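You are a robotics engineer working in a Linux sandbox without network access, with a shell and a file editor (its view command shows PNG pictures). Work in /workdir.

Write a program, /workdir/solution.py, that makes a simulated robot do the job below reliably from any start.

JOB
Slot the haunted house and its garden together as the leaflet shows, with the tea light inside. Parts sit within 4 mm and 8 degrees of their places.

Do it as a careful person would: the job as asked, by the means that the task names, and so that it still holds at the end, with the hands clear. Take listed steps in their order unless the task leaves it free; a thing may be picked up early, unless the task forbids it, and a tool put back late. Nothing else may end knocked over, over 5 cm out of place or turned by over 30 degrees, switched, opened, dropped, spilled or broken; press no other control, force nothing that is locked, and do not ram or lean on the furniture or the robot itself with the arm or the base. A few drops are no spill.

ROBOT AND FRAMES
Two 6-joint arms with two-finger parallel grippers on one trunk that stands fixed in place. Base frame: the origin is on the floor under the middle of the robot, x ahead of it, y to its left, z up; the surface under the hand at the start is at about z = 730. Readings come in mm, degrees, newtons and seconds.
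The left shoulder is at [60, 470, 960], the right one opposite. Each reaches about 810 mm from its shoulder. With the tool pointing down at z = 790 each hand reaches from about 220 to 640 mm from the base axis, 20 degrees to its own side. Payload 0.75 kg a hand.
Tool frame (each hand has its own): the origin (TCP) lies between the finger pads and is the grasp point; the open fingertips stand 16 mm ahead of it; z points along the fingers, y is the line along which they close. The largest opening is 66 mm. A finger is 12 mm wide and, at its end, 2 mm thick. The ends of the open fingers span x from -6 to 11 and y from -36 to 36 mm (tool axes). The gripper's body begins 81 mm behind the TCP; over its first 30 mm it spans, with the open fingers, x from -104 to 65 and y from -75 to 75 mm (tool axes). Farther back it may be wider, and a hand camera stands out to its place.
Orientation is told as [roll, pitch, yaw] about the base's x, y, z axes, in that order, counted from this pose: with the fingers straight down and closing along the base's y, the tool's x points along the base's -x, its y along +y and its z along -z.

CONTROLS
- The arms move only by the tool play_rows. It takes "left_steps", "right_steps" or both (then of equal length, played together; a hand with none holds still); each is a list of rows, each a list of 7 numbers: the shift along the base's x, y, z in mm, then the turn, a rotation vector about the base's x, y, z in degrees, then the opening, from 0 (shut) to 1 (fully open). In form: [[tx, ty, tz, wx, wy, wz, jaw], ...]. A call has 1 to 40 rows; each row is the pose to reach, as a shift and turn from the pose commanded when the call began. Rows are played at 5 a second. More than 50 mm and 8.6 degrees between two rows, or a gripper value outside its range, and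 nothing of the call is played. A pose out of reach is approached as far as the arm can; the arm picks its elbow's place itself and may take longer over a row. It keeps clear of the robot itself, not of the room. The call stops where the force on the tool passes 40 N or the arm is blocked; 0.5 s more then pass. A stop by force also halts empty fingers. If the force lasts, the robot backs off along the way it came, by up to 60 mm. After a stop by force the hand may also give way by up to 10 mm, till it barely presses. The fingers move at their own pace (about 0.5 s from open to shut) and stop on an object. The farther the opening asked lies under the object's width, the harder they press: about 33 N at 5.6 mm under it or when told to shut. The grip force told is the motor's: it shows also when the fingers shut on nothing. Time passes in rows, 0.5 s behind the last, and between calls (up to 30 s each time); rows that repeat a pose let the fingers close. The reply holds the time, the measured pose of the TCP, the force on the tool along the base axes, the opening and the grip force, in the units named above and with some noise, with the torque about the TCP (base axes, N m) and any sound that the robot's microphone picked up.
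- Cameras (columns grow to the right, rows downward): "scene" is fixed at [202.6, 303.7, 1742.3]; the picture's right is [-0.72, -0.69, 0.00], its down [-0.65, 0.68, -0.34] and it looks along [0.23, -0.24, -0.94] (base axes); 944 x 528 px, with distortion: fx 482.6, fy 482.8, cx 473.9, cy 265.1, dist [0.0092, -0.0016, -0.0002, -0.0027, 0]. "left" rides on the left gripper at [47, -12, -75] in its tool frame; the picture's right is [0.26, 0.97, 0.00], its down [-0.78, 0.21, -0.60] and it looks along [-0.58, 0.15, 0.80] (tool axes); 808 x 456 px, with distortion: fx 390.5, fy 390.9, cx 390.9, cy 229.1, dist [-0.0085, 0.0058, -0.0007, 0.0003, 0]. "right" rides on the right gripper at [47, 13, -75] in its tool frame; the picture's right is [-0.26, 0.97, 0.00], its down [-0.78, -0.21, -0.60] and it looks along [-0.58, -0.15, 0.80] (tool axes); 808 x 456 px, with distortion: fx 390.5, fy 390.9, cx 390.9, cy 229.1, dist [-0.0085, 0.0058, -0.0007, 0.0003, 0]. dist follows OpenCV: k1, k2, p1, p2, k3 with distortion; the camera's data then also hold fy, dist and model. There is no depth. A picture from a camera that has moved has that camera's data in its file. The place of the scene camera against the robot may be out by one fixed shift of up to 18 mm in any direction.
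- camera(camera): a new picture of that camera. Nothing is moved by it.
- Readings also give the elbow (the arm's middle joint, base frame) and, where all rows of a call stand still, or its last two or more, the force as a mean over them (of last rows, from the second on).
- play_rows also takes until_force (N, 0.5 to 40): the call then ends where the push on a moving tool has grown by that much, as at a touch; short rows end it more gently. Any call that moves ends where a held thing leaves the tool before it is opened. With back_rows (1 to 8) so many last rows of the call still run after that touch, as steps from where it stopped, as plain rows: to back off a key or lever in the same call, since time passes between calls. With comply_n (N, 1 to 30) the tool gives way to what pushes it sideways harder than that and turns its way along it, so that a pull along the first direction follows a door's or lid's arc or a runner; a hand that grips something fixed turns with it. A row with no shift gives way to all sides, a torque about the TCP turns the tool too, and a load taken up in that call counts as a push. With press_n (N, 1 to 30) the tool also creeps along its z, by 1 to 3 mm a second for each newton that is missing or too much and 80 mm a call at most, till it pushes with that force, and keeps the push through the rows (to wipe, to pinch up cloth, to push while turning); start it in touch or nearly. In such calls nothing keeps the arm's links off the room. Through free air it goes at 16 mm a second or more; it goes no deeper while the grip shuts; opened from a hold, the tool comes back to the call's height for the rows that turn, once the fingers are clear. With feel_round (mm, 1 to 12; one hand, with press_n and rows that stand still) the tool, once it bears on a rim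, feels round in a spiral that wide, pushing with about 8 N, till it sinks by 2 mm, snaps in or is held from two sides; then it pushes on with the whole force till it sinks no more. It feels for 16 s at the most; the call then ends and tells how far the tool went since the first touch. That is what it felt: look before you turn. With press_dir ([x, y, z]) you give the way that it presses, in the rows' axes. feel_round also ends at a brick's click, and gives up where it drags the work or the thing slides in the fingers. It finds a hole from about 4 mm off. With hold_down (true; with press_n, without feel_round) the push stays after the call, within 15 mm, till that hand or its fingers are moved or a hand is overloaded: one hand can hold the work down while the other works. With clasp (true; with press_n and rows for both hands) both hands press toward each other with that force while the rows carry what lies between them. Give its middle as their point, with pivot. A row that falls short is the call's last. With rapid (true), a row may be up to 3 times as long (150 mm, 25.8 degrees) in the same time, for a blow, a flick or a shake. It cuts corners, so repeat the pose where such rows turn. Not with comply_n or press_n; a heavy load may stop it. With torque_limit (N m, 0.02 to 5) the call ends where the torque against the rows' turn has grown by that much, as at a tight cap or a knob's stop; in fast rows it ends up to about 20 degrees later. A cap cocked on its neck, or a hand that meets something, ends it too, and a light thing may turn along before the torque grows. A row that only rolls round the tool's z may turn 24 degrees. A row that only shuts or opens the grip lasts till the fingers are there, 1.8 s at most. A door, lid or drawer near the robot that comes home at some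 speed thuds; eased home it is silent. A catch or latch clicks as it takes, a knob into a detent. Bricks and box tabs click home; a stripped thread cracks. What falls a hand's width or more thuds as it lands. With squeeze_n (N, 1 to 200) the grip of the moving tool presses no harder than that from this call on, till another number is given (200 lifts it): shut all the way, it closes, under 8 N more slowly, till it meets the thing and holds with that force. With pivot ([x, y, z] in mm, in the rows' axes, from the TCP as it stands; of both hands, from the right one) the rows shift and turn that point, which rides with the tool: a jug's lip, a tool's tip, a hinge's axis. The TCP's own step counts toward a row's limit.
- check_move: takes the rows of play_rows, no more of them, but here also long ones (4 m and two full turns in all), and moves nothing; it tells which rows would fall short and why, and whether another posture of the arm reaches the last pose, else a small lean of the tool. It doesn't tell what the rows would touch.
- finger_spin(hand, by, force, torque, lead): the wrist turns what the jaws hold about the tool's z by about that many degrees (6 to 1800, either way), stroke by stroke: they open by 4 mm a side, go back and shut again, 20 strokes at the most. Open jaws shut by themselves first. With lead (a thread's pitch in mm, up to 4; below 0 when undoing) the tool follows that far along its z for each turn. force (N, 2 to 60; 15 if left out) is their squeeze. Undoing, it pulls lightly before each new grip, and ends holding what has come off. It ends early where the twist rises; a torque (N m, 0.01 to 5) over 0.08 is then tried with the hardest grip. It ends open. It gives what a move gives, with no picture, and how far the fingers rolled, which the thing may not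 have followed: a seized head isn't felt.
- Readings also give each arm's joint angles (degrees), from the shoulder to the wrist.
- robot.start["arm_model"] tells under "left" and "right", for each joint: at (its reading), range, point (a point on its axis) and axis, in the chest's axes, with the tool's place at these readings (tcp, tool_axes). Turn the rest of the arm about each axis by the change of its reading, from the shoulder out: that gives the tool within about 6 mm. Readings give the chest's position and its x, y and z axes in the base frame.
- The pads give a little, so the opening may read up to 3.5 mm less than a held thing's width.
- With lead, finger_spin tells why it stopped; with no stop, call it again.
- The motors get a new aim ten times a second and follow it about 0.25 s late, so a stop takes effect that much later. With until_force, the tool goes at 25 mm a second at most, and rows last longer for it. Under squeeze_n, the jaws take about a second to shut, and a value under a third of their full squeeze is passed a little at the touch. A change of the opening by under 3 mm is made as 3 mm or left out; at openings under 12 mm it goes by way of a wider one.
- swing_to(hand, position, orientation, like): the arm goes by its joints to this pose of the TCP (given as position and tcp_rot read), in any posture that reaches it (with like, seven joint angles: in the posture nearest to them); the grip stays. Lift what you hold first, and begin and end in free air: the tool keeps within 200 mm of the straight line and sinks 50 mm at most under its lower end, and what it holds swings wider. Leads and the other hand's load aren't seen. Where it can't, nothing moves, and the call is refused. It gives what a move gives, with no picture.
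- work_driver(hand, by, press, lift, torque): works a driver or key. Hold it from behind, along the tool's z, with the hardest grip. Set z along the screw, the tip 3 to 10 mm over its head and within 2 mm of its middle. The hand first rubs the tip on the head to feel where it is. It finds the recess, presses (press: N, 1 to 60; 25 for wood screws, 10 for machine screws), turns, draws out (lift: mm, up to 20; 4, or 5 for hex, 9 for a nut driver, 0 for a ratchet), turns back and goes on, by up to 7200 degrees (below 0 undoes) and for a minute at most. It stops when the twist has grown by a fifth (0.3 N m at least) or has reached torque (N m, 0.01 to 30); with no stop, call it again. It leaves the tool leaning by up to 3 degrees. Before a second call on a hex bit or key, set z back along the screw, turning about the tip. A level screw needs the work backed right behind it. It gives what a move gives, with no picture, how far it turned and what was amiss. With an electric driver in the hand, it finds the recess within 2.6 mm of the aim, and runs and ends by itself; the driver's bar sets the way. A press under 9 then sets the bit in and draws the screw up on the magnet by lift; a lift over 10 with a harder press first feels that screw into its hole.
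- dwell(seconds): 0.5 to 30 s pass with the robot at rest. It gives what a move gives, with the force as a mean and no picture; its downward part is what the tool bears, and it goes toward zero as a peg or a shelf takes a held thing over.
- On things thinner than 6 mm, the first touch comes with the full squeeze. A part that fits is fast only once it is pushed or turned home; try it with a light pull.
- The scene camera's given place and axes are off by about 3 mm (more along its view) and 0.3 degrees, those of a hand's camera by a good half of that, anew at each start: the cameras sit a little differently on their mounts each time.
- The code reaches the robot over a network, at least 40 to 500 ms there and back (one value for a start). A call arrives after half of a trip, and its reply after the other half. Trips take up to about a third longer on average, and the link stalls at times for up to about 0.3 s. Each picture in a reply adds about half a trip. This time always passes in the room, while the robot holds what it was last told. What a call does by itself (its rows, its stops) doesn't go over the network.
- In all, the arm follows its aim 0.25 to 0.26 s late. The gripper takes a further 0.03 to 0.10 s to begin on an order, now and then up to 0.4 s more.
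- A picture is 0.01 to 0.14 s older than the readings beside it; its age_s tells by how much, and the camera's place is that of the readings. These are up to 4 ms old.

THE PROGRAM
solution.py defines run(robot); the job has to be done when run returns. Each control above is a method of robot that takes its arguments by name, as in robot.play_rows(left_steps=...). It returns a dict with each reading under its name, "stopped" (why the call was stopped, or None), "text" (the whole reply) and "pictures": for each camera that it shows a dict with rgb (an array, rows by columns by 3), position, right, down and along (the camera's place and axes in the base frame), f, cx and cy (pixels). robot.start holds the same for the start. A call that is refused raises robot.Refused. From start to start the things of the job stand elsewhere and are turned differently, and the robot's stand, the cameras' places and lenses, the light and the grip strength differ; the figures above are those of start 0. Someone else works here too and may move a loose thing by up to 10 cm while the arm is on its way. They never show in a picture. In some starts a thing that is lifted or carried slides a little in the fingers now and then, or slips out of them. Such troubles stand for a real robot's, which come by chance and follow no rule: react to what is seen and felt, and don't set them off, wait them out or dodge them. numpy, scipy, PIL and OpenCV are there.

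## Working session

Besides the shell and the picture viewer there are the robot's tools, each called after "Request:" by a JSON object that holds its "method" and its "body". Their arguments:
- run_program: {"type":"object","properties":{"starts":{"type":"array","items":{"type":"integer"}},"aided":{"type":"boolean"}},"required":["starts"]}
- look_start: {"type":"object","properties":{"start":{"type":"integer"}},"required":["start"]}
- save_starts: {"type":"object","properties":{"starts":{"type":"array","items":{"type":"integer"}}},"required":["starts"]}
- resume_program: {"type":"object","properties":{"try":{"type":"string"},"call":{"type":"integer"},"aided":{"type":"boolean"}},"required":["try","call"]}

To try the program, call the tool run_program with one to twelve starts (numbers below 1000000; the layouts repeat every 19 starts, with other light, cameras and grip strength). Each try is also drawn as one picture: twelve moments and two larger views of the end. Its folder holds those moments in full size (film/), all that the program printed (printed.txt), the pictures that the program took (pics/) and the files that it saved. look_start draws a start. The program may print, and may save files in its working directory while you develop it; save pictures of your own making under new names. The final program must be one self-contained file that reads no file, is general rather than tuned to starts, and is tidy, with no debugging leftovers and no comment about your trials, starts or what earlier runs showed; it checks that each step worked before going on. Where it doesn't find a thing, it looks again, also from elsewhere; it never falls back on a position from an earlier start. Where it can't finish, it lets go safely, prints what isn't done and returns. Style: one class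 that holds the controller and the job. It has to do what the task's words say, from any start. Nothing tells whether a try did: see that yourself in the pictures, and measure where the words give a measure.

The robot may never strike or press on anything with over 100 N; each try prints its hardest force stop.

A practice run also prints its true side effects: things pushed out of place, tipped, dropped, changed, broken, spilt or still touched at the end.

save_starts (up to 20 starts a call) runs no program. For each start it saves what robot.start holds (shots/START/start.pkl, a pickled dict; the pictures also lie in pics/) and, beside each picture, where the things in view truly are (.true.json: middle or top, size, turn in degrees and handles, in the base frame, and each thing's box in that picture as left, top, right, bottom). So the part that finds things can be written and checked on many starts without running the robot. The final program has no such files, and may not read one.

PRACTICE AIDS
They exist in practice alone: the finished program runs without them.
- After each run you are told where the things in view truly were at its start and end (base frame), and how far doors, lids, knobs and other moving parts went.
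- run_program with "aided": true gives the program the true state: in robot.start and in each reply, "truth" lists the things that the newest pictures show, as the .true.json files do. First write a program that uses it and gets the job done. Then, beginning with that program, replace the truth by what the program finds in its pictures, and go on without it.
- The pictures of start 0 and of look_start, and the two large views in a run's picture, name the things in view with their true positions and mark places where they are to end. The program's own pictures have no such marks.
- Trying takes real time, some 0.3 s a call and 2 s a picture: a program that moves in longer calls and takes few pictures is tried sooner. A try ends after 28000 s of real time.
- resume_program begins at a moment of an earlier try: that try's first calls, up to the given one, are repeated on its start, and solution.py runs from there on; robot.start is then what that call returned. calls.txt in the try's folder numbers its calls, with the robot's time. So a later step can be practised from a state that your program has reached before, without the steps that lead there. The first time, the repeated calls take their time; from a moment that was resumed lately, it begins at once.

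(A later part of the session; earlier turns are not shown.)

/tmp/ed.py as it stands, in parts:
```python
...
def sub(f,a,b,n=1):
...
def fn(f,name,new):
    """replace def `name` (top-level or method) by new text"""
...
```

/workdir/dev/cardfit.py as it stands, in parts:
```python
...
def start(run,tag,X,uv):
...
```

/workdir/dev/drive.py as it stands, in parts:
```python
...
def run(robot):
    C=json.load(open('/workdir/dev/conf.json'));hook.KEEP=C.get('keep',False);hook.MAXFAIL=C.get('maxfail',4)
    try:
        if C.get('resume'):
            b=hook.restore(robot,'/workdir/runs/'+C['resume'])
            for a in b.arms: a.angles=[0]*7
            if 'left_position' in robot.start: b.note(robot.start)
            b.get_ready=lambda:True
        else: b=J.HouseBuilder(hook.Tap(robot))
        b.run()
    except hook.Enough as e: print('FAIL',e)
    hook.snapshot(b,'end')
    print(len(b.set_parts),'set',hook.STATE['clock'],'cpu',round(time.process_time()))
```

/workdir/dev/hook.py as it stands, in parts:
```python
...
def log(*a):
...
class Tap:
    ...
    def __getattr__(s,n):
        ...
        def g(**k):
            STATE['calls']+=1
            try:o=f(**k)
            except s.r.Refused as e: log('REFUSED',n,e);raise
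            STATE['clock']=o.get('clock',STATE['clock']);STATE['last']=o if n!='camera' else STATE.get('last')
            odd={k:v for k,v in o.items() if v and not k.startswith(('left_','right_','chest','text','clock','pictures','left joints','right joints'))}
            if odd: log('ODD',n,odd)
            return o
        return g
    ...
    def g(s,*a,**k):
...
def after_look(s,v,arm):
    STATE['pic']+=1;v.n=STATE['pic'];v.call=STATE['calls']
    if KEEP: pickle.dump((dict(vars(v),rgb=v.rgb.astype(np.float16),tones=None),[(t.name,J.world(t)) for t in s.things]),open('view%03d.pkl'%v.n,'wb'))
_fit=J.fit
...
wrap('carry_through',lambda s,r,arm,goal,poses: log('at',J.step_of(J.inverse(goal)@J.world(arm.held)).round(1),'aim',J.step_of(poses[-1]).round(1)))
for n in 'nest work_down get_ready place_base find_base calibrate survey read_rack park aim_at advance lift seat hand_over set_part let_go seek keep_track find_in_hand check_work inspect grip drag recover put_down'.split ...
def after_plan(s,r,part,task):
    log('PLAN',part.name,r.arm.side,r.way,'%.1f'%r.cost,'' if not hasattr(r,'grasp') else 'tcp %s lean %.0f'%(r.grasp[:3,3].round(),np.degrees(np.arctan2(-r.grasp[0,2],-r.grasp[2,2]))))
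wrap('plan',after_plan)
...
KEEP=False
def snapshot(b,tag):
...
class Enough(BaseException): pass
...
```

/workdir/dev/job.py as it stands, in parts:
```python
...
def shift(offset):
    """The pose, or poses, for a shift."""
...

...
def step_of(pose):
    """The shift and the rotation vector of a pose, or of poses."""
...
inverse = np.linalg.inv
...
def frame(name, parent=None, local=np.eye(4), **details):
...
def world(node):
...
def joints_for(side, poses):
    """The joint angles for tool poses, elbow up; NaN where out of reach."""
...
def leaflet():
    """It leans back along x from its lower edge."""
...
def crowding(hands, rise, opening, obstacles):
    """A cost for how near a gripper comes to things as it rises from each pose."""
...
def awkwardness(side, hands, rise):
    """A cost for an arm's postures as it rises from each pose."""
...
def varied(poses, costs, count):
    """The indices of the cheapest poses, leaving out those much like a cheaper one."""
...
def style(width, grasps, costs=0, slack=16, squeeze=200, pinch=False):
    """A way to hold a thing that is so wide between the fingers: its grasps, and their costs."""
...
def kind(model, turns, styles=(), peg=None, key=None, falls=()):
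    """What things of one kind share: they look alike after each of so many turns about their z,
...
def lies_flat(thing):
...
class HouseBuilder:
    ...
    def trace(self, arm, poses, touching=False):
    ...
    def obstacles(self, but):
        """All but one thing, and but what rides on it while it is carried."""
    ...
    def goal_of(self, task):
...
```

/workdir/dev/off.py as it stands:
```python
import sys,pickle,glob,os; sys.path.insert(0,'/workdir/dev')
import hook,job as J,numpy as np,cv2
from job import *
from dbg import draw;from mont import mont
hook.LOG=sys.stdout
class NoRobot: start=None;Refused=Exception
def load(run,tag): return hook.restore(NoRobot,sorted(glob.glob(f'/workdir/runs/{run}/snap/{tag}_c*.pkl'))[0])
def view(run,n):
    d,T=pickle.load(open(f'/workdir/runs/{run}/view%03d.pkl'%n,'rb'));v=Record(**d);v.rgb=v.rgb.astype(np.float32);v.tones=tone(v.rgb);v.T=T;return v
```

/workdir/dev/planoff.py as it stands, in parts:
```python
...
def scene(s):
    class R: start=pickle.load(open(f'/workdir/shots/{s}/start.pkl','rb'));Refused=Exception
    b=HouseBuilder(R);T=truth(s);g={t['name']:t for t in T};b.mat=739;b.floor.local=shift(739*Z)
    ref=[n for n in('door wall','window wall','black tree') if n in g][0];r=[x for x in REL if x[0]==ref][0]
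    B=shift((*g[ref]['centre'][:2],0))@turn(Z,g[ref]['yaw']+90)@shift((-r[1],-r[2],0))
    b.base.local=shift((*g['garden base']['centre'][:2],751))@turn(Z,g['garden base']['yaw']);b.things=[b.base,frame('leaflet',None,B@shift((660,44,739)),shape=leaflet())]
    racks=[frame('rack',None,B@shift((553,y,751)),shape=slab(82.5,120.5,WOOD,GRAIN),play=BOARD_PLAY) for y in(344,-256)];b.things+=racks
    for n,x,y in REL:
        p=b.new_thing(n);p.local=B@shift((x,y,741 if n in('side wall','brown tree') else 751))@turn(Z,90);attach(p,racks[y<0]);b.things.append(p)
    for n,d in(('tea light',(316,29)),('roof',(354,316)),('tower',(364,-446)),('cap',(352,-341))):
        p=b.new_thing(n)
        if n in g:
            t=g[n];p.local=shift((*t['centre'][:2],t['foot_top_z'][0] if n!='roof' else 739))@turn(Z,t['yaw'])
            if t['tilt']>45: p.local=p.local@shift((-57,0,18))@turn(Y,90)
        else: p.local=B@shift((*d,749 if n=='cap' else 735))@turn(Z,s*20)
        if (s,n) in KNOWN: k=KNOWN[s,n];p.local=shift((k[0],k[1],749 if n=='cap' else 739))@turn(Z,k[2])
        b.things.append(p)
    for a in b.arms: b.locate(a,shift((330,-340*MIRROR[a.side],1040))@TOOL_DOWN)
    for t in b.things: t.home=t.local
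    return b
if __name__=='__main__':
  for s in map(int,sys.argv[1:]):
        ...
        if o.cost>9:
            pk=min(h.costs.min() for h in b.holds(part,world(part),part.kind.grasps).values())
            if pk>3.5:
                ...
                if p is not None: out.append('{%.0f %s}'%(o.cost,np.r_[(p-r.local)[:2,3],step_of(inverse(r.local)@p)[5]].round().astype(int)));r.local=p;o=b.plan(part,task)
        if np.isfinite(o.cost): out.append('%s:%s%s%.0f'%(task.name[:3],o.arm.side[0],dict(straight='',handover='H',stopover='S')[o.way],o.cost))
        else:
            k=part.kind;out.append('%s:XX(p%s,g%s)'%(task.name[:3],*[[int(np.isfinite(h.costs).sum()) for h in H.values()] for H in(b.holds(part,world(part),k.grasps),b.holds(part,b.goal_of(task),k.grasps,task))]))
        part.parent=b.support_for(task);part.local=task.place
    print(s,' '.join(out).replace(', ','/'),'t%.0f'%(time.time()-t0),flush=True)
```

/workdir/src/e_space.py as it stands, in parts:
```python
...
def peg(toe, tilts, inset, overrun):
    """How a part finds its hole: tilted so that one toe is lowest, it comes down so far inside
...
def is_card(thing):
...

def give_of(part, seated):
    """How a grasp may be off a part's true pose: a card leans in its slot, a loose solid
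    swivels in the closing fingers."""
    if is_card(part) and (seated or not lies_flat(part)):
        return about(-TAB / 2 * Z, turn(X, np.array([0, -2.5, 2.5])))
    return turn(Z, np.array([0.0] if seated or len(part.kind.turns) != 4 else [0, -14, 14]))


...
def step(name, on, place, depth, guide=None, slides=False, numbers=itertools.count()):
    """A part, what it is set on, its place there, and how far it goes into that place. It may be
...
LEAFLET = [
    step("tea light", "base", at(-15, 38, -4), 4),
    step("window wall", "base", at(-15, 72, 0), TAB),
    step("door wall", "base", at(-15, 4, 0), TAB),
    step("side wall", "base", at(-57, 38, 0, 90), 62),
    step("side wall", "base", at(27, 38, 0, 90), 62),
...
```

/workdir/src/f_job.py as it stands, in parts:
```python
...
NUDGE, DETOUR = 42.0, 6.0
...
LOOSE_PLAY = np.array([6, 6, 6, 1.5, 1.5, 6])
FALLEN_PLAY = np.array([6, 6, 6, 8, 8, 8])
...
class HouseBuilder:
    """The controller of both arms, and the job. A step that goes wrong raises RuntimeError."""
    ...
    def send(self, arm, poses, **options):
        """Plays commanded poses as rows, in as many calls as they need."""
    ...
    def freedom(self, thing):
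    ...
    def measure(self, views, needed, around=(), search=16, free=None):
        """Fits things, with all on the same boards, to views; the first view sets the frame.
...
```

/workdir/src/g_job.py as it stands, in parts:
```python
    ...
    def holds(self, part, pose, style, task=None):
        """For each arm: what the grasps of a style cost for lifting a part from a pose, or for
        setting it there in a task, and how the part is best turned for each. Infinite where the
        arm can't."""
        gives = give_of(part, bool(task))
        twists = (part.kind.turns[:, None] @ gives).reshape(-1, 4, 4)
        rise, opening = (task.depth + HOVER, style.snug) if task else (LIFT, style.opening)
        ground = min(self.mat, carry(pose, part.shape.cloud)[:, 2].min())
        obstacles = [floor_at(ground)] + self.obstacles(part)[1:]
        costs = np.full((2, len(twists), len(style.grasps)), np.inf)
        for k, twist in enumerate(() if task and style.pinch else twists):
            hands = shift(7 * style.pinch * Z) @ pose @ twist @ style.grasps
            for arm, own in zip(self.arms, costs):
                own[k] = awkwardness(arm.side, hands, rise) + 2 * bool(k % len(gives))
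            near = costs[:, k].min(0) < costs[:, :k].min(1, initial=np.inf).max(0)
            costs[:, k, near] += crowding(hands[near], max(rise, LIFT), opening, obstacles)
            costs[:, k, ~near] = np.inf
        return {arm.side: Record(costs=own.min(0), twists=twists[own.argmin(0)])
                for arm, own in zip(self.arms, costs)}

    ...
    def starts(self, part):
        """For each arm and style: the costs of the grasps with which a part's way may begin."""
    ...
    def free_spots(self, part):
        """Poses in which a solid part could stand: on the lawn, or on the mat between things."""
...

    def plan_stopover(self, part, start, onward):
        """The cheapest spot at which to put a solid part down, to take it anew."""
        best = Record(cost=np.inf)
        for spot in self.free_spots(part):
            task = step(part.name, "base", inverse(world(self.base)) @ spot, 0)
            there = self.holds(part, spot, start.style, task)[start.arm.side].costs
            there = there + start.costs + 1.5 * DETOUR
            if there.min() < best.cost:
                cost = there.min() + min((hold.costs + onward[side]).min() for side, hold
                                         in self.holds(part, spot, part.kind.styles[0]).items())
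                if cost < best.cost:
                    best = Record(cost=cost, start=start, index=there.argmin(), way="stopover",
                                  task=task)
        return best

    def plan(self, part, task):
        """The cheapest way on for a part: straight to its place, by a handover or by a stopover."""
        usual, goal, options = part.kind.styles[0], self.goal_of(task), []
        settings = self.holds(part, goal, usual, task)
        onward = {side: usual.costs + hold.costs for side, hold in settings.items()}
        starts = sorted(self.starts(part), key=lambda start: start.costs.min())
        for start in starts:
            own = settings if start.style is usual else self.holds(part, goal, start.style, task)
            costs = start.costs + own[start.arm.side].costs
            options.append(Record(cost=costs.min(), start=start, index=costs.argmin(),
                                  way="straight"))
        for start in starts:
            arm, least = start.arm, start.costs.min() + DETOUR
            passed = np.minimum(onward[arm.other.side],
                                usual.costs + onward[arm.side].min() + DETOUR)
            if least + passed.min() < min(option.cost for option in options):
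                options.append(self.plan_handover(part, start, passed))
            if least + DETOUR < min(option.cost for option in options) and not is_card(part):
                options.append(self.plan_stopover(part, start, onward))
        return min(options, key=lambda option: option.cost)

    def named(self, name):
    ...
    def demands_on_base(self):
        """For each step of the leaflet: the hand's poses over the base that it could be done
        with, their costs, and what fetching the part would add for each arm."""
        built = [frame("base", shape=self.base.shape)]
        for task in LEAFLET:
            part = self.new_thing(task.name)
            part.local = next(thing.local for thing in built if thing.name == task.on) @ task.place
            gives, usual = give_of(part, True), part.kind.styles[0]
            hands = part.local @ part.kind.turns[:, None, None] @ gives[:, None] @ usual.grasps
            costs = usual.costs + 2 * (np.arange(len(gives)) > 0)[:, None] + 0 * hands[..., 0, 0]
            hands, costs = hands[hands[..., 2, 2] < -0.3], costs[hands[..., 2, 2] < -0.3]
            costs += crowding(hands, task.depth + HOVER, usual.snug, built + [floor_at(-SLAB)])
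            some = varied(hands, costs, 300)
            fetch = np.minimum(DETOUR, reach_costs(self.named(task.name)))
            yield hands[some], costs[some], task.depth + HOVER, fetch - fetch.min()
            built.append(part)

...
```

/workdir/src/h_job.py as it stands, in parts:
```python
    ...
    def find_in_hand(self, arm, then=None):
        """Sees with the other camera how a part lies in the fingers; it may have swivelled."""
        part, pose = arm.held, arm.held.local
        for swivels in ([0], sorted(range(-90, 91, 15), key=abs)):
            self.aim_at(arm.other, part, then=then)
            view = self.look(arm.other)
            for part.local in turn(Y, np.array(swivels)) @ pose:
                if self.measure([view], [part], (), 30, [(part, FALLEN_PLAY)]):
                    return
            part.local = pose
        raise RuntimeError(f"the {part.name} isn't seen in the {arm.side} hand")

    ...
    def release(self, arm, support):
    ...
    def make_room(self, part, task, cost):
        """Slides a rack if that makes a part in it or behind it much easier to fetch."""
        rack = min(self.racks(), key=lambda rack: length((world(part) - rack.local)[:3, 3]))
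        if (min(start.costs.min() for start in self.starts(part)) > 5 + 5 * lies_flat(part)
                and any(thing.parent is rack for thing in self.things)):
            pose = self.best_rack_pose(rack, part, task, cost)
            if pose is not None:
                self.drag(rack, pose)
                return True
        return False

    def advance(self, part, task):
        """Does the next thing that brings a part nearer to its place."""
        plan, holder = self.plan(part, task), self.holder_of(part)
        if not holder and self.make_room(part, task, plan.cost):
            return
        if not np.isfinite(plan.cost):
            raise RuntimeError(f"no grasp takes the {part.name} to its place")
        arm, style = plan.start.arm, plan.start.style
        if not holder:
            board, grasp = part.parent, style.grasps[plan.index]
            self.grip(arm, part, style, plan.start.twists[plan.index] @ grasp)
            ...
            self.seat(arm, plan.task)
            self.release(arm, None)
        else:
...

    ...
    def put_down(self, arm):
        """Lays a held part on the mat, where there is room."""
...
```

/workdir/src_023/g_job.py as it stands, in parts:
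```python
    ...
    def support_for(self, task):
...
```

```bash
cd /workdir; cat > /tmp/e4.py <<'EOF'
import sys; sys.path.insert(0,'/workdir/dev')
from ed import *
G,H,F,D='g_job.py','h_job.py','f_job.py','d_vision.py'
sub(H,"any(thing.parent is rack for thing in self.things)):\n            pose","any(thing.parent is rack and not lies_flat(thing) for thing in self.things)):\n            pose")
sub(H,'''                if self.measure([view], [part], (), 30, [(part, FALLEN_PLAY)]):''','''                if self.measure([view], [part], (), 30, [(part, LOOSE_PLAY), self.freedom(part)]):''')
EOF
python3 /tmp/e4.py; python3 dev/build.py
python3 - <<'EOF'
p='/workdir/dev/hook.py';s=open(p).read()
s=s.replace('''    log('PLAN',part.name,r.arm.side,r.way,'%.1f'%r.cost,'' if not hasattr(r,'grasp') else 'tcp %s lean %.0f'%(r.grasp[:3,3].round(),np.degrees(np.arctan2(-r.grasp[0,2],-r.grasp[2,2]))))''',
'''    g=r.start.style.grasps[r.index];st=r.start.style
    log('PLAN',part.name,r.start.arm.side,r.way,'%.1f'%r.cost,'pinch %d'%st.width if st.pinch else '','tcp %s dir %s'%(g[:3,3].round(),g[:3,2].round(2)))''')
s=s.replace("'chest','text',","'chest','text','truth','stops so far',")
s=s.replace('''            if odd: log('ODD',n,odd)
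''','''            if odd: log('ODD',n,str(odd)[:160])
            if n=='camera' and STATE.get('sought'):
                tr=[(t['name'],t['centre'],t.get('yaw'),t.get('tilt')) for t in o.get('truth',[]) if any(w in t['name'] for w in STATE['sought'].split()[:1])]
                if tr!=STATE.get('tr') and tr: log('TRUTH',tr);STATE['tr']=tr
''')
s=s.replace("if KEEP: pickle","if KEEP or STATE.get('sought'): pickle")
s=s.replace("'nest work_down","'true_up nest work_down")
s+='''
DROP=0;RNG=np.random.default_rng()
_follow=J.HouseBuilder.follow
def follow(s,arm,path,touching=False):
    part=arm.held
    if DROP and part and not touching and len(path)>9 and not getattr(part,'tossed',0) and arm.other.held is not part:
        part.tossed=1
        if RNG.random()<DROP:
            k=RNG.integers(3,len(path)-3);_follow(s,arm,path[:k]);log('DROP',part.name,k,len(path),J.step_of(J.world(part)).round())
            arm.opening=min(66,round(arm.width)+8);_follow(s,arm,path[k:k+2]);arm.opening=0;s.send(arm,[arm.command]);raise RuntimeError('staged drop')
    return _follow(s,arm,path,touching)
J.HouseBuilder.follow=follow
_seek=J.HouseBuilder.seek
def seek(s,thing,reach):
    STATE['sought']=thing.name;STATE['tr']=None;snapshot(s,'seek')
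    try: r=_seek(s,thing,reach if not DROP else 150)
    finally: STATE['sought']=None
    log('SEEK',thing.name,r,J.step_of(J.world(thing)).round(1),'normal',J.world(thing)[2,:3].round(2));return r
J.HouseBuilder.seek=seek
_set=J.HouseBuilder.set_part
NEEDS={3:(1,2),4:(1,2),5:(1,2),6:(5,),8:(7,),10:(9,)}
def set_part(s,task):
    if not DROP: return _set(s,task)
    if any(n not in s.set_parts for n in NEEDS.get(task.number,())): return log('SKIP',task.name)
    try: _set(s,task)
    except (Enough,RuntimeError) as e:
        log('GAVEUP',task.name,e);print('GAVEUP',task.name)
        for a in s.arms:
            if a.held:
                try: s.put_down(a)
                except Exception as e: raise Enough('put_down %s'%e)
    if task.number==16 and len(s.set_parts)<17: raise Enough('end')
J.HouseBuilder.set_part=set_part
'''
open(p,'w').write(s)
p='/workdir/dev/drive.py';s=open(p).read()
s=s.replace("hook.MAXFAIL=C.get('maxfail',4)","hook.MAXFAIL=C.get('maxfail',4);hook.DROP=C.get('drop',0)")
open(p,'w').write(s)
p='/workdir/dev/planoff.py';s=open(p).read()
s=s.replace("pk=min(h.costs.min() for h in b.holds(part,world(part),part.kind.grasps).values())","pk=min(h.costs.min() for h in b.starts(part))").replace("pk>3.5","pk>5").replace("o.arm.side","o.start.arm.side").replace("k=part.kind;","k=part.kind.styles[0];").replace("k.grasps","k").replace("b.support_for(task)","b.named(task.on)")
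s=s.replace("b.things=[b.base,frame('leaflet',None,B@shift((660,44,739)),shape=leaflet())]","b.things=[b.base,frame('leaflet',None,B@shift((660,44,739)),shape=leaflet())]")
open(p,'w').write(s)
EOF
(python3 dev/planoff.py 0 2 5 7 > /tmp/p1.txt 2>&1 &); python3 dev/planoff.py 8 9 11 15 > /tmp/p2.txt 2>&1; sleep 20; cat /tmp/p1.txt /tmp/p2.txt
```

```text
     0 c0  PLAN tea light right straight 8.8  tcp [-3.  0. 25.] dir [ 0.5   0.   -0.87]
     0 c0  PLAN window wall left straight 1.0  tcp [  1.   0. 102.] dir [ 0.17  0.   -0.98]
     0 c0  PLAN door wall left straight 1.7  tcp [ -1.   0. 102.] dir [ 0.34  0.   -0.94]
     0 c0  PLAN side wall left straight 3.2  tcp [-2.  0. 59.] dir [ 0.  0. -1.]
     0 c0  PLAN side wall left straight 3.6  tcp [-6.  0. 59.] dir [-0.09  0.   -1.  ]
     0 c0  PLAN roof left straight 0.0  tcp [ 0.  2. 74.] dir [ 0.  0. -1.]
     0 c0  PLAN bat right straight 4.3  tcp [-5.  0. 30.] dir [ 0.64  0.   -0.77]
     0 c0  PLAN tower right straight 0.7  tcp [ -1.   0. 111.] dir [ 0.42  0.   -0.91]
     0 c0  PLAN cap right straight 1.6  tcp [-0.  0. 18.] dir [ 0.26  0.   -0.97]
     0 c0  PLAN black tree right handover 18.3  tcp [29.  0. 59.] dir [-0.71  0.   -0.71]
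     0 c0  PLAN brown tree right straight 10.9  tcp [-30.   0.  78.] dir [ 0.77  0.   -0.64]
     0 c0  PLAN gravestone right straight 7.8  tcp [-0.  0. 35.] dir [ 0.26  0.   -0.97]
     0 c0  PLAN gravestone right straight 7.4  tcp [ 8.  0. 32.] dir [-0.57  0.   -0.82]
     0 c0  PLAN pumpkin right straight 6.1  tcp [ 9.  0. 31.] dir [ 0.17  0.   -0.98]
     0 c0  PLAN ghost right straight 2.0  tcp [-7.  0. 51.] dir [ 0.5   0.   -0.87]
     0 c0  PLAN fence left straight 3.0  tcp [ 4.  0. 26.] dir [-0.17  0.   -0.98]
     0 c0  PLAN fence left handover 14.8  tcp [37.  0. 23.] dir [-0.64  0.   -0.77]
0 tea:r9 [[-36 -21 -12] t9] win:l1 doo:l2 sid:l3 sid:l4 roo:l0 bat:r4 tow:r1 cap:r2 bla:rH18 bro:r11 gra:r8 gra:r7 pum:r6 gho:r2 fen:l3 fen:lH15 t37
     0 c0  PLAN tea light right straight 7.5  tcp [ 6.  0. 23.] dir [-0.34  0.   -0.94]
     0 c0  PLAN window wall left straight 9.0  tcp [10.  0. 97.] dir [-0.71  0.   -0.71]
     0 c0  PLAN door wall left straight 12.0  tcp [16.  0. 97.] dir [-0.71  0.   -0.71]
     0 c0  PLAN door wall left straight 5.3  tcp [ 9.  0. 97.] dir [-0.64  0.   -0.77]
     0 c0  PLAN door wall left straight 4.3  tcp [10.  0. 90.] dir [-0.71  0.   -0.71]
     0 c0  PLAN door wall left straight 4.1  tcp [ 9.  0. 97.] dir [-0.64  0.   -0.77]
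     0 c0  PLAN door wall left straight 5.3  tcp [ 9.  0. 97.] dir [-0.64  0.   -0.77]
     0 c0  PLAN side wall left handover 22.0  tcp [46.  0. 41.] dir [-0.57  0.   -0.82]
     0 c0  PLAN side wall left handover 16.8  tcp [43.  0. 44.] dir [-0.71  0.   -0.71]
     0 c0  PLAN roof left stopover 9.6  tcp [ 0.  2. 74.] dir [ 0.  0. -1.]
     0 c0  PLAN bat right straight 2.7  tcp [ 7.  0. 29.] dir [-0.42  0.   -0.91]
     0 c0  PLAN tower right straight 3.2  tcp [  7.   0. 107.] dir [-0.71  0.   -0.71]
     0 c0  PLAN cap right straight 4.3  tcp [ 8.  0. 14.] dir [-0.64  0.   -0.77]
     0 c0  PLAN black tree right straight 2.5  tcp [16.  0. 62.] dir [-0.34  0.   -0.94]
     0 c0  PLAN brown tree right straight 3.1  tcp [29.  0. 60.] dir [-0.34  0.   -0.94]
     0 c0  PLAN gravestone right straight 1.4  tcp [ 4.  0. 34.] dir [-0.17  0.   -0.98]
     0 c0  PLAN gravestone right straight 0.5  tcp [ 3.  0. 35.] dir [-0.09  0.   -1.  ]
     0 c0  PLAN pumpkin right straight 7.3  tcp [ 2.  0. 35.] dir [ 0.09  0.   -1.  ]
     0 c0  PLAN ghost right straight 4.8  tcp [ 7.  0. 53.] dir [-0.42  0.   -0.91]
     0 c0  PLAN fence left straight 1.8  tcp [ 4.  0. 26.] dir [-0.17  0.   -0.98]
     0 c0  PLAN fence left handover 13.7  tcp [ 4.  0. 26.] dir [-0.17  0.   -0.98]
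2 tea:r8 [[-36 -21  12] t11] win:l9 {12 [-18  10   0]} doo:l5 sid:lH22 sid:lH17 roo:lS10 bat:r3 tow:r3 cap:r4 bla:r3 bro:r3 gra:r1 gra:r1 pum:r7 gho:r5 fen:l2 fen:lH14 t38
     0 c0  PLAN tea light right straight 5.5  tcp [-0.  0. 25.] dir [ 0.26  0.   -0.97]
     0 c0  PLAN window wall left straight 2.9  tcp [ 9.  0. 97.] dir [-0.64  0.   -0.77]
     0 c0  PLAN door wall left straight 1.8  tcp [ 7.  0. 99.] dir [-0.42  0.   -0.91]
     0 c0  PLAN side wall left straight 5.3  tcp [17.  0. 59.] dir [ 0.34  0.   -0.94]
     0 c0  PLAN side wall left handover 15.0  tcp [43.  0. 44.] dir [-0.71  0.   -0.71]
     0 c0  PLAN roof left straight 2.0  tcp [ 0.  7. 71.] dir [-0.   -0.57 -0.82]
     0 c0  PLAN bat right straight 1.5  tcp [ 4.  0. 26.] dir [-0.17  0.   -0.98]
     0 c0  PLAN tower right straight 5.1  tcp [ -4.   0. 110.] dir [ 0.82  0.   -0.57]
     0 c0  PLAN cap right straight 6.3  tcp [ 8.  0. 14.] dir [-0.64  0.   -0.77]
     0 c0  PLAN black tree right straight 0.7  tcp [ 2.  0. 45.] dir [ 0.  0. -1.]
     0 c0  PLAN brown tree right straight 2.2  tcp [29.  0. 60.] dir [-0.34  0.   -0.94]
     0 c0  PLAN gravestone right straight 1.4  tcp [ 4.  0. 34.] dir [-0.17  0.   -0.98]
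     0 c0  PLAN gravestone right straight 0.5  tcp [ 3.  0. 35.] dir [-0.09  0.   -1.  ]
     0 c0  PLAN pumpkin right straight 7.0  tcp [ 2.  0. 35.] dir [ 0.09  0.   -1.  ]
     0 c0  PLAN ghost right straight 4.4  tcp [ 7.  0. 53.] dir [-0.42  0.   -0.91]
     0 c0  PLAN fence left straight 1.2  tcp [ 2.  0. 27.] dir [ 0.  0. -1.]
     0 c0  PLAN fence left straight 5.1  tcp [ 1.  0. 31.] dir [ 0.5   0.   -0.87]
5 tea:r6 [[-42   0   0] t9] win:l3 doo:l2 sid:l5 sid:lH15 roo:l2 bat:r1 tow:r5 cap:r6 bla:r1 bro:r2 gra:r1 gra:r1 pum:r7 gho:r4 fen:l1 fen:l5 t35
     0 c0  PLAN tea light right straight 4.4  tcp [ 4.  0. 24.] dir [-0.17  0.   -0.98]
     0 c0  PLAN window wall left straight 1.0  tcp [  5.   0. 101.] dir [-0.26  0.   -0.97]
     0 c0  PLAN door wall left straight 1.6  tcp [ 7.  0. 99.] dir [-0.42  0.   -0.91]
     0 c0  PLAN side wall left handover 14.9  tcp [43.  0. 44.] dir [-0.71  0.   -0.71]
     0 c0  PLAN side wall left straight 3.9  tcp [10.  0. 64.] dir [ 0.17  0.   -0.98]
     0 c0  PLAN roof left straight 0.8  tcp [ 0.  6. 72.] dir [-0.   -0.42 -0.91]
     0 c0  PLAN bat right straight 1.1  tcp [ 3.  0. 27.] dir [-0.09  0.   -1.  ]
     0 c0  PLAN tower right straight 0.0  tcp [ 2.  0. 99.] dir [ 0.  0. -1.]
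     0 c0  PLAN cap right straight 1.3  tcp [ 4.  0. 17.] dir [-0.17  0.   -0.98]
     0 c0  PLAN black tree right straight 8.6  tcp [21.  0. 88.] dir [ 0.42  0.   -0.91]
     0 c0  PLAN brown tree right straight 5.2  tcp [-27.   0.  61.] dir [ 0.57  0.   -0.82]
     0 c0  PLAN gravestone right handover 15.2  tcp [18.  0. 25.] dir [-0.34  0.   -0.94]
     0 c0  PLAN gravestone right handover 14.8  tcp [19.  0. 25.] dir [-0.42  0.   -0.91]
     0 c0  PLAN pumpkin right straight 7.3  tcp [ 9.  0. 31.] dir [ 0.17  0.   -0.98]
     0 c0  PLAN ghost right straight 1.1  tcp [12.  0. 36.] dir [-0.5   0.   -0.87]
     0 c0  PLAN fence left handover 13.9  tcp [18.  0. 25.] dir [-0.34  0.   -0.94]
     0 c0  PLAN fence left straight 3.2  tcp [ 7.  0. 29.] dir [-0.42  0.   -0.91]
7 tea:r4 [[-42   0   0] t8] win:l1 doo:l2 sid:lH15 sid:l4 roo:l1 bat:r1 tow:r0 cap:r1 bla:r9 bro:r5 gra:rH15 gra:rH15 pum:r7 gho:r1 fen:lH14 fen:l3 t31
     0 c0  PLAN tea light right straight 5.2  tcp [-0.  0. 25.] dir [ 0.26  0.   -0.97]
     0 c0  PLAN window wall left straight 3.0  tcp [ 7.  0. 99.] dir [-0.42  0.   -0.91]
     0 c0  PLAN door wall left straight 1.7  tcp [ -1.   0. 102.] dir [ 0.34  0.   -0.94]
     0 c0  PLAN side wall left straight 6.0  tcp [17.  0. 59.] dir [ 0.34  0.   -0.94]
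     0 c0  PLAN side wall left straight 3.8  tcp [14.  0. 59.] dir [ 0.26  0.   -0.97]
     0 c0  PLAN roof left straight 0.3  tcp [ 0.  4. 73.] dir [-0.   -0.26 -0.97]
     0 c0  PLAN bat right straight 2.1  tcp [ 6.  0. 25.] dir [-0.34  0.   -0.94]
     0 c0  PLAN tower right straight 3.0  tcp [  6.   0. 108.] dir [-0.64  0.   -0.77]
     0 c0  PLAN cap right straight 4.1  tcp [ 8.  0. 14.] dir [-0.64  0.   -0.77]
     0 c0  PLAN black tree right straight 3.3  tcp [16.  0. 67.] dir [-0.42  0.   -0.91]
     0 c0  PLAN brown tree right straight 2.9  tcp [29.  0. 60.] dir [-0.34  0.   -0.94]
     0 c0  PLAN gravestone right straight 4.3  tcp [-5.  0. 39.] dir [ 0.34  0.   -0.94]
     0 c0  PLAN gravestone right straight 1.8  tcp [-5.  0. 31.] dir [ 0.34  0.   -0.94]
     0 c0  PLAN pumpkin right handover 25.6  tcp [-17.   0.  23.] dir [ 0.91  0.   -0.42]
     0 c0  PLAN ghost right handover 17.2  tcp [17.  0. 23.] dir [-0.64  0.   -0.77]
     0 c0  PLAN fence left straight 1.8  tcp [ 4.  0. 26.] dir [-0.17  0.   -0.98]
     0 c0  PLAN fence left straight 1.1  tcp [ 2.  0. 27.] dir [ 0.  0. -1.]
8 tea:r5 [[-36  21   0] t10] win:l3 doo:l2 sid:l6 sid:l4 roo:l0 bat:r2 tow:r3 cap:r4 bla:r3 bro:r3 gra:r4 gra:r2 pum:rH26 gho:rH17 fen:l2 fen:l1 t35
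     0 c0  PLAN tea light right straight 4.3  tcp [ 4.  0. 24.] dir [-0.17  0.   -0.98]
     0 c0  PLAN window wall left straight 4.3  tcp [ 9.  0. 97.] dir [-0.64  0.   -0.77]
     0 c0  PLAN door wall left straight 2.4  tcp [ 7.  0. 99.] dir [-0.42  0.   -0.91]
     0 c0  PLAN side wall left handover 17.4  tcp [43.  0. 44.] dir [-0.71  0.   -0.71]
     0 c0  PLAN side wall left straight 4.9  tcp [17.  0. 59.] dir [ 0.34  0.   -0.94]
     0 c0  PLAN roof left straight 1.0  tcp [ 0.  6. 72.] dir [-0.   -0.5  -0.87]
     0 c0  PLAN bat right straight 1.3  tcp [ 3.  0. 27.] dir [-0.09  0.   -1.  ]
     0 c0  PLAN tower right straight 1.1  tcp [  6.   0. 109.] dir [-0.5   0.   -0.87]
     0 c0  PLAN cap right straight 12.0  tcp [ 5.  0. 15.] dir [-0.26  0.   -0.97]
     0 c0  PLAN cap right straight 5.2  tcp [-2.  0. 18.] dir [ 0.42  0.   -0.91]
     0 c0  PLAN cap right straight 4.0  tcp [ 6.  0. 16.] dir [-0.42  0.   -0.91]
     0 c0  PLAN cap right straight 6.4  tcp [ 6.  0. 17.] dir [-0.34  0.   -0.94]
     0 c0  PLAN cap right straight 4.0  tcp [ 6.  0. 16.] dir [-0.42  0.   -0.91]
     0 c0  PLAN black tree right straight 1.2  tcp [15.  0. 63.] dir [-0.26  0.   -0.97]
     0 c0  PLAN brown tree right straight 2.3  tcp [29.  0. 60.] dir [-0.34  0.   -0.94]
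     0 c0  PLAN gravestone right straight 3.6  tcp [ 5.  0. 38.] dir [-0.26  0.   -0.97]
     0 c0  PLAN gravestone right straight 1.7  tcp [-4.  0. 31.] dir [ 0.26  0.   -0.97]
     0 c0  PLAN pumpkin right straight inf  tcp [-14.   0.  19.] dir [ 0.  0. -1.]
     0 c0  PLAN ghost right handover 18.3  tcp [17.  0. 23.] dir [-0.64  0.   -0.77]
     0 c0  PLAN fence left straight 3.2  tcp [ 3.  0. 27.] dir [ 0.34  0.   -0.94]
     0 c0  PLAN fence left straight 1.1  tcp [ 2.  0. 27.] dir [ 0.  0. -1.]
9 tea:r4 [[-36  21   0] t12] win:l4 doo:l2 sid:lH17 sid:l5 roo:l1 bat:r1 tow:r1 {12 [-36  21   0]} cap:r4 bla:r1 bro:r2 gra:r4 gra:r2 pum:XX(p[0/716],g[56/0]) gho:rH18 fen:l3 fen:l1 t36
     0 c0  PLAN tea light right straight 6.8  tcp [-1.  0. 25.] dir [ 0.34  0.   -0.94]
     0 c0  PLAN window wall left handover 22.5  tcp [ -6.   0. 100.] dir [ 0.71  0.   -0.71]
     0 c0  PLAN window wall left handover 13.1  tcp [ 9.  0. 97.] dir [-0.64  0.   -0.77]
     0 c0  PLAN window wall left handover 11.7  tcp [28.  0. 71.] dir [-0.71  0.   -0.71]
     0 c0  PLAN window wall left handover 11.7  tcp [28.  0. 71.] dir [-0.71  0.   -0.71]
     0 c0  PLAN window wall left handover 13.1  tcp [ 9.  0. 97.] dir [-0.64  0.   -0.77]
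     0 c0  PLAN door wall left straight 19.6  tcp [42.  0. 76.] dir [-0.82  0.   -0.57]
     0 c0  PLAN door wall left straight 11.4  tcp [36.  0. 76.] dir [-0.82  0.   -0.57]
     0 c0  PLAN door wall left straight 11.9  tcp [36.  0. 76.] dir [-0.82  0.   -0.57]
     0 c0  PLAN door wall left straight 11.5  tcp [-33.   0.  80.] dir [ 0.82  0.   -0.57]
     0 c0  PLAN door wall left straight 11.4  tcp [36.  0. 76.] dir [-0.82  0.   -0.57]
     0 c0  PLAN side wall left handover 18.3  tcp [47.  0. 30.] dir [-0.71  0.   -0.71]
     0 c0  PLAN side wall left handover 16.3  tcp [43.  0. 44.] dir [-0.71  0.   -0.71]
     0 c0  PLAN roof left stopover 9.3  tcp [ 0.  2. 74.] dir [ 0.    0.09 -1.  ]
     0 c0  PLAN bat right straight 2.7  tcp [ 6.  0. 25.] dir [-0.34  0.   -0.94]
     0 c0  PLAN tower right straight 3.0  tcp [  6.   0. 108.] dir [-0.64  0.   -0.77]
     0 c0  PLAN cap right straight 4.1  tcp [ 8.  0. 14.] dir [-0.64  0.   -0.77]
     0 c0  PLAN black tree right straight 8.0  tcp [-12.   0.  78.] dir [ 0.42  0.   -0.91]
     0 c0  PLAN brown tree right straight 10.3  tcp [26.  0. 80.] dir [-0.09  0.   -1.  ]
     0 c0  PLAN brown tree right straight 3.4  tcp [29.  0. 60.] dir [-0.34  0.   -0.94]
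     0 c0  PLAN brown tree right straight 3.8  tcp [29.  0. 60.] dir [-0.34  0.   -0.94]
     0 c0  PLAN brown tree right straight 2.4  tcp [29.  0. 60.] dir [-0.34  0.   -0.94]
     0 c0  PLAN brown tree right straight 2.4  tcp [29.  0. 60.] dir [-0.34  0.   -0.94]
     0 c0  PLAN gravestone right straight 1.4  tcp [ 4.  0. 34.] dir [-0.17  0.   -0.98]
     0 c0  PLAN gravestone right straight 0.5  tcp [ 3.  0. 35.] dir [-0.09  0.   -1.  ]
     0 c0  PLAN pumpkin right straight 7.0  tcp [ 2.  0. 35.] dir [ 0.09  0.   -1.  ]
     0 c0  PLAN ghost right straight 4.5  tcp [ 7.  0. 53.] dir [-0.42  0.   -0.91]
     0 c0  PLAN fence left straight 3.0  tcp [ 7.  0. 29.] dir [-0.42  0.   -0.91]
     0 c0  PLAN fence left handover 13.7  tcp [ 7.  0. 25.] dir [-0.42  0.   -0.91]
11 tea:r7 [[-36 -21   0] t7] {22 [21 36 15]} win:lH13 {20 [-57 -15   0]} doo:l11 sid:lH18 sid:lH16 roo:lS9 bat:r3 tow:r3 cap:r4 bla:r8 {10 [-36 -21 -15]} bro:r2 gra:r1 gra:r1 pum:r7 gho:r4 fen:l3 fen:lH14 t39
     0 c0  PLAN tea light left straight 11.9  tcp [-5.  0. 24.] dir [ 0.64  0.   -0.77]
     0 c0  PLAN window wall left straight 1.6  tcp [ -1.   0. 102.] dir [ 0.34  0.   -0.94]
     0 c0  PLAN door wall left straight 1.6  tcp [  5.   0. 101.] dir [-0.26  0.   -0.97]
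     0 c0  PLAN side wall left straight 3.4  tcp [-2.  0. 59.] dir [ 0.  0. -1.]
     0 c0  PLAN side wall left straight 4.8  tcp [17.  0. 59.] dir [ 0.34  0.   -0.94]
     0 c0  PLAN roof left straight 0.1  tcp [ 0.  4. 73.] dir [-0.   -0.17 -0.98]
     0 c0  PLAN bat right straight 5.0  tcp [-7.  0. 29.] dir [ 0.77  0.   -0.64]
     0 c0  PLAN tower right handover 10.1  tcp [ 7.  0. 47.] dir [-0.77  0.   -0.64]
     0 c0  PLAN cap right stopover 10.7  tcp [ 3.  0. 18.] dir [-0.09  0.   -1.  ]
     0 c0  PLAN black tree right straight 3.1  tcp [17.  0. 71.] dir [-0.5   0.   -0.87]
     0 c0  PLAN brown tree right straight 3.0  tcp [-25.   0.  62.] dir [ 0.42  0.   -0.91]
     0 c0  PLAN gravestone right straight 2.3  tcp [ 5.  0. 38.] dir [-0.26  0.   -0.97]
     0 c0  PLAN gravestone right straight 0.6  tcp [ 9.  0. 30.] dir [-0.26  0.   -0.97]
     0 c0  PLAN pumpkin right handover 16.4  tcp [18.  0. 25.] dir [-0.34  0.   -0.94]
     0 c0  PLAN ghost right handover 12.9  tcp [18.  0. 46.] dir [-0.71  0.   -0.71]
     0 c0  PLAN fence left straight 1.1  tcp [ 2.  0. 27.] dir [ 0.  0. -1.]
     0 c0  PLAN fence left straight 1.8  tcp [ 4.  0. 26.] dir [-0.17  0.   -0.98]
15 tea:l12 [[-36  21   0] t11] win:l2 doo:l2 sid:l3 sid:l5 roo:l0 bat:r5 tow:rH10 cap:rS11 bla:r3 bro:r3 gra:r2 gra:r1 pum:rH16 gho:rH13 fen:l1 fen:l2 t47
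```

```bash
cd /workdir; sed -i "s/^if __name__=='__main__':/if __name__=='__main__':\n  hook.log=lambda *a:None/" dev/planoff.py; cat > /tmp/t9.py <<'EOF'
import sys; sys.path.insert(0,'/workdir/dev')
from planoff import *
hook.log=lambda *a:None
b=scene(9);done=[]
b.base.local=shift((-36,21,0))@b.base.local
print(step_of(b.base.local).round())
for task in LEAFLET:
    part=max([t for t in b.things if t.name==task.name and t not in done],key=lambda t:abs(world(t)[1,3]));done.append(part)
    if task.name=='pumpkin': break
    part.parent=b.named(task.on);part.local=task.place
goal=b.goal_of(task);u=part.kind.styles[0];print(goal[:3,3])
H=b.holds(part,goal,u,task)
for side,h in H.items():
    c=h.costs+u.costs
    for i in varied(u.grasps,c,8): print(side,c[i].round(1),u.grasps[i,:3,3].round(),u.grasps[i,:3,2].round(2),(goal@h.twists[i]@u.grasps[i])[:3,2].round(2))
hands=(goal@part.kind.turns[:,None]@u.grasps).reshape(-1,4,4)
for side in MIRROR:
    a=awkwardness(side,hands,22);i=np.argsort(a)[:3];print(side,np.isfinite(a).sum(),a[i].round(1),joints_for(side,hands[i]).round(),hands[i,:3,2].round(2))
cr=crowding(hands,30,8,b.obstacles(part));ok=np.isfinite(cr);print(ok.sum(),np.unique(hands[ok,:3,2].round(1),axis=0).T)
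EOF
python3 /tmp/t9.py
```

```text
[424.   1. 751.   0.   0. 175.]
[489.08  33.45 751.  ]
left 9.7 [ 9.  0. 35.] [ 0.17  0.   -0.98] [ 0.17 -0.06 -0.98]
left 9.8 [ 9.  0. 31.] [ 0.17  0.   -0.98] [ 0.17 -0.06 -0.98]
left 9.8 [ 5.  0. 35.] [ 0.17  0.   -0.98] [ 0.17 -0.06 -0.98]
left 10.5 [-2.  0. 35.] [ 0.09  0.   -1.  ] [ 0.08 -0.05 -1.  ]
left 10.7 [-2.  0. 31.] [ 0.09  0.   -1.  ] [ 0.08 -0.05 -1.  ]
left 10.9 [16.  0. 31.] [ 0.26  0.   -0.97] [ 0.25 -0.06 -0.97]
left 12.0 [13.  0. 23.] [ 0.17  0.   -0.98] [ 0.17 -0.06 -0.98]
left 12.3 [-12.   0.  30.] [-0.17  0.   -0.98] [ 0.17 -0.06 -0.98]
left 1124 [0.7 0.7 0.7] [[  54.   50.   71.  -34.   43. -109.]
 [  54.   50.   70.  -33.   44. -110.]
 [  53.   51.   67.  -25.   47. -117.]] [[ 0.5  -0.04 -0.87]
 [ 0.5  -0.04 -0.87]
 [ 0.42 -0.04 -0.91]]
right 224 [9.2 9.3 9.3] [[ 63.  67.  43. -49.  60. -90.]
 [ 63.  67.  42. -49.  61.  89.]
 [ 63.  67.  42. -49.  61. -91.]] [[ 0.7  -0.06 -0.71]
 [ 0.7  -0.06 -0.71]
 [ 0.7  -0.06 -0.71]]
0 []
```

```bash
cd /workdir; cat > /tmp/e5.py <<'EOF'
import sys; sys.path.insert(0,'/workdir/dev')
from ed import *
G,H,F,D='g_job.py','h_job.py','f_job.py','d_vision.py'
fn(G,'plan_stopover','''
    def stopovers(self, part, task):
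        """Tasks that put a part down on its way; a card can only wait in a fence's empty slot."""
        if not is_card(part):
            return [step(part.name, "base", inverse(world(self.base)) @ spot, 0)
                    for spot in self.free_spots(part)]
        return [other for other in LEAFLET
                if other.name == "fence" and other is not task and other.number not in self.set_parts
                and part.kind.peg and part.kind.peg.toe[0] < 26]

    def plan_stopover(self, part, start, onward, task):
        """The cheapest spot at which to put a part down, to take it anew."""
        best = Record(cost=np.inf)
        for stop in self.stopovers(part, task):
            spot = self.goal_of(stop)
            there = self.holds(part, spot, start.style, stop)[start.arm.side].costs
            there = there + start.costs + (2 if is_card(part) else 1.5) * DETOUR
            if there.min() < best.cost:
                cost = there.min() + min((hold.costs + onward[side]).min() for side, hold
                                         in self.holds(part, spot, part.kind.styles[0]).items())
                if cost < best.cost:
                    best = Record(cost=cost, start=start, index=there.argmin(), way="stopover",
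                                  task=stop)
        return best
''')
sub(G,'''            if least + DETOUR < min(option.cost for option in options) and not is_card(part):
                options.append(self.plan_stopover(part, start, onward))''','''            if least + DETOUR < min(option.cost for option in options):
                options.append(self.plan_stopover(part, start, onward, task))''')
sub(H,"self.release(arm, None)","self.release(arm, self.base if is_card(part) else None)")
sub('e_space.py','''def give_of(part, seated):''','''def give_of(part, pose, seated):''')
sub('e_space.py','''    if is_card(part) and (seated or not lies_flat(part)):''','''    if is_card(part) and abs(pose[2, 1]) < 0.5:''')
sub(G,"give_of(part, bool(task))","give_of(part, pose, bool(task))")
sub(G,"give_of(part, True)","give_of(part, part.local, True)")
EOF
python3 /tmp/e5.py; python3 dev/build.py; (python3 dev/planoff.py 0 1 2 3 4 5 6 7 8 > /tmp/p1.txt 2>&1 &); python3 dev/planoff.py 9 10 11 12 13 14 15 16 17 18 > /tmp/p2.txt 2>&1; sleep 5; cat /tmp/p1.txt /tmp/p2.txt
```

```text
0 tea:r9 [[-36 -21 -12] t8] win:l1 doo:l2 sid:l3 sid:l4 roo:l0 bat:r4 tow:r1 cap:r2 bla:rH18 bro:r11 gra:r8 gra:r7 pum:r6 gho:r2 fen:l3 fen:lH15 t31
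1 tea:l4 [[0 0 0] t9] win:l1 doo:l1 sid:l3 sid:l5 roo:l0 bat:r4 tow:rH9 cap:rS11 bla:r1 bro:r2 gra:r2 gra:r1 pum:rH18 gho:rH13 fen:l1 fen:l2 t55
2 tea:r8 [[-36 -21  12] t11] win:l9 {12 [-18  10   0]} doo:l5 sid:lH22 sid:lH17 roo:lS10 bat:r3 tow:r3 cap:r4 bla:r3 bro:r3 gra:r1 gra:r1 pum:r7 gho:r5 fen:l2 fen:lH14 t47
3 tea:l6 [[-36  21   0] t8] win:l2 doo:l2 sid:l3 sid:l5 roo:l0 bat:r5 tow:rH9 cap:rS11 bla:r4 bro:r3 gra:r2 gra:r1 pum:rH16 gho:rH13 fen:l1 fen:l2 t49
4 tea:l7 [[-36 -21  12] t12] win:l1 doo:l1 sid:l4 sid:lH15 roo:l1 bat:r2 tow:r3 cap:r4 bla:r1 bro:r2 gra:r1 gra:r1 pum:r7 gho:r5 fen:l1 fen:l4 t32
5 tea:r6 [[-42   0   0] t9] win:l3 doo:l2 sid:l5 sid:lH15 roo:l2 bat:r1 tow:r5 cap:r6 bla:r1 bro:r2 gra:r1 gra:r1 pum:r7 gho:r4 fen:l1 fen:l5 t29
6 tea:r4 [[-42   0  12] t8] win:l3 doo:l3 sid:lH16 sid:lH15 roo:lS10 bat:r1 tow:r1 cap:r2 bla:r1 bro:r3 gra:r1 gra:r1 pum:r6 gho:r4 fen:l2 fen:lH14 t31
7 tea:r4 [[-42   0   0] t7] win:l1 doo:l2 sid:lH15 sid:l4 roo:l1 bat:r1 tow:r0 cap:r1 bla:r9 bro:r5 gra:rH15 gra:rH15 pum:r7 gho:r1 fen:lH14 fen:l3 t38
8 tea:r5 [[-36  21   0] t10] win:l3 doo:l2 sid:l6 sid:l4 roo:l0 bat:r2 tow:r3 cap:r4 bla:r3 bro:r3 gra:r4 gra:r2 pum:rH26 gho:rH17 fen:l2 fen:l1 t31
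9 tea:r4 [[-36  21   0] t8] win:l4 doo:l2 sid:lH17 sid:l5 roo:l1 bat:r1 tow:r1 {12 [-36  21   0]} cap:r4 bla:r1 bro:r2 gra:r4 gra:r2 pum:rS32 gho:rH18 fen:l3 fen:l1 t40
10 tea:l8 [[-36  21   0] t8] win:l7 doo:l7 sid:l4 sid:l10 roo:l0 bat:r9 tow:rH9 cap:rS11 {9 [-42   0   0]} bla:r4 bro:r4 gra:r3 gra:r1 pum:rH16 gho:rH13 fen:l1 fen:l3 t53
11 tea:r7 [[-36 -21   0] t12] {22 [21 36 15]} win:lH13 {20 [-57 -15   0]} doo:l11 sid:lH18 sid:lH16 roo:lS9 bat:r3 tow:r3 cap:r4 bla:r8 {10 [-36 -21 -15]} bro:r2 gra:r1 gra:r1 pum:r7 gho:r4 fen:l3 fen:lH14 t51
12 tea:l6 [[-36  21   0] t9] win:l2 doo:l2 sid:l3 sid:l5 roo:l0 bat:r4 tow:rH9 {inf [-42   0   0]} cap:rS19 bla:r1 bro:r2 gra:r2 gra:r1 pum:rH16 gho:rH13 fen:l1 fen:l2 t54
13 tea:r5 [[-42   0  12] t9] win:l5 doo:l5 sid:lH16 sid:lH15 roo:r2 bat:r1 tow:r1 cap:r2 bla:r1 bro:r3 gra:r1 gra:r1 pum:r6 gho:r4 fen:l2 fen:lH13 t32
14 tea:l6 [[-36  21   0] t10] win:l2 doo:l2 sid:l3 sid:l5 roo:l0 bat:r5 tow:rH9 cap:rS11 bla:r3 bro:r3 gra:r2 gra:r1 pum:rH16 gho:rH13 fen:l1 fen:l2 t45
15 tea:l12 [[-36  21   0] t7] win:l2 doo:l2 sid:l3 sid:l5 roo:l0 bat:r5 tow:rH10 cap:rS11 bla:r3 bro:r3 gra:r2 gra:r1 pum:rH16 gho:rH13 fen:l1 fen:l2 t41
16 tea:l8 [[-42   0   0] t7] win:l2 doo:l2 sid:l4 sid:l6 roo:l0 bat:r4 tow:rH9 {inf [-42   0   0]} cap:rS18 bla:r2 bro:r2 gra:r2 gra:r1 pum:rH16 gho:rH13 fen:l1 fen:l2 t50
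17 tea:r5 [[-42   0  12] t6] win:l5 doo:l5 sid:lH16 sid:lH15 roo:r4 bat:r1 tow:r1 {16 [-42   0   0]} cap:r5 bla:r0 bro:r2 gra:r1 gra:r1 pum:r6 gho:r4 fen:l2 fen:lH13 t33
18 tea:r5 [[-42   0  12] t7] win:l5 doo:l5 sid:lH16 sid:lH15 roo:lS11 bat:r1 tow:r1 cap:r3 bla:r1 bro:r3 gra:r1 gra:r1 pum:r6 gho:r4 fen:l2 fen:lH14 t34
```

```bash
cd /workdir; cat dev/conf.json; df -h /workdir | tail -1; du -sh runs; cat > dev/sum.sh <<'EOF'
#!/bin/bash
# sum.sh NNN : mishaps per run
for d in /workdir/runs/$1_*; do echo "== $(basename $d) $(tail -1 $d/trace.txt | cut -c1-7) $(grep -c '> nest' $d/trace.txt)n $(grep -c ' BAD ' $d/trace.txt)bad $(grep -c '> hand_over' $d/trace.txt)h"; sed 's/  */ /g' $d/trace.txt | grep -a ' ! \|!BUG\|ODD\|SEEK\|GAVEUP\|NOPATH\|UNREACH\|REFUSED' | cut -c1-${W:-130} | head -${N:-8}; done
EOF
chmod +x dev/sum.sh
```

```text
{"keep":false,"maxfail":4}
/dev/vda        252G  4.8G   77G   6% /
3.2G	runs
```

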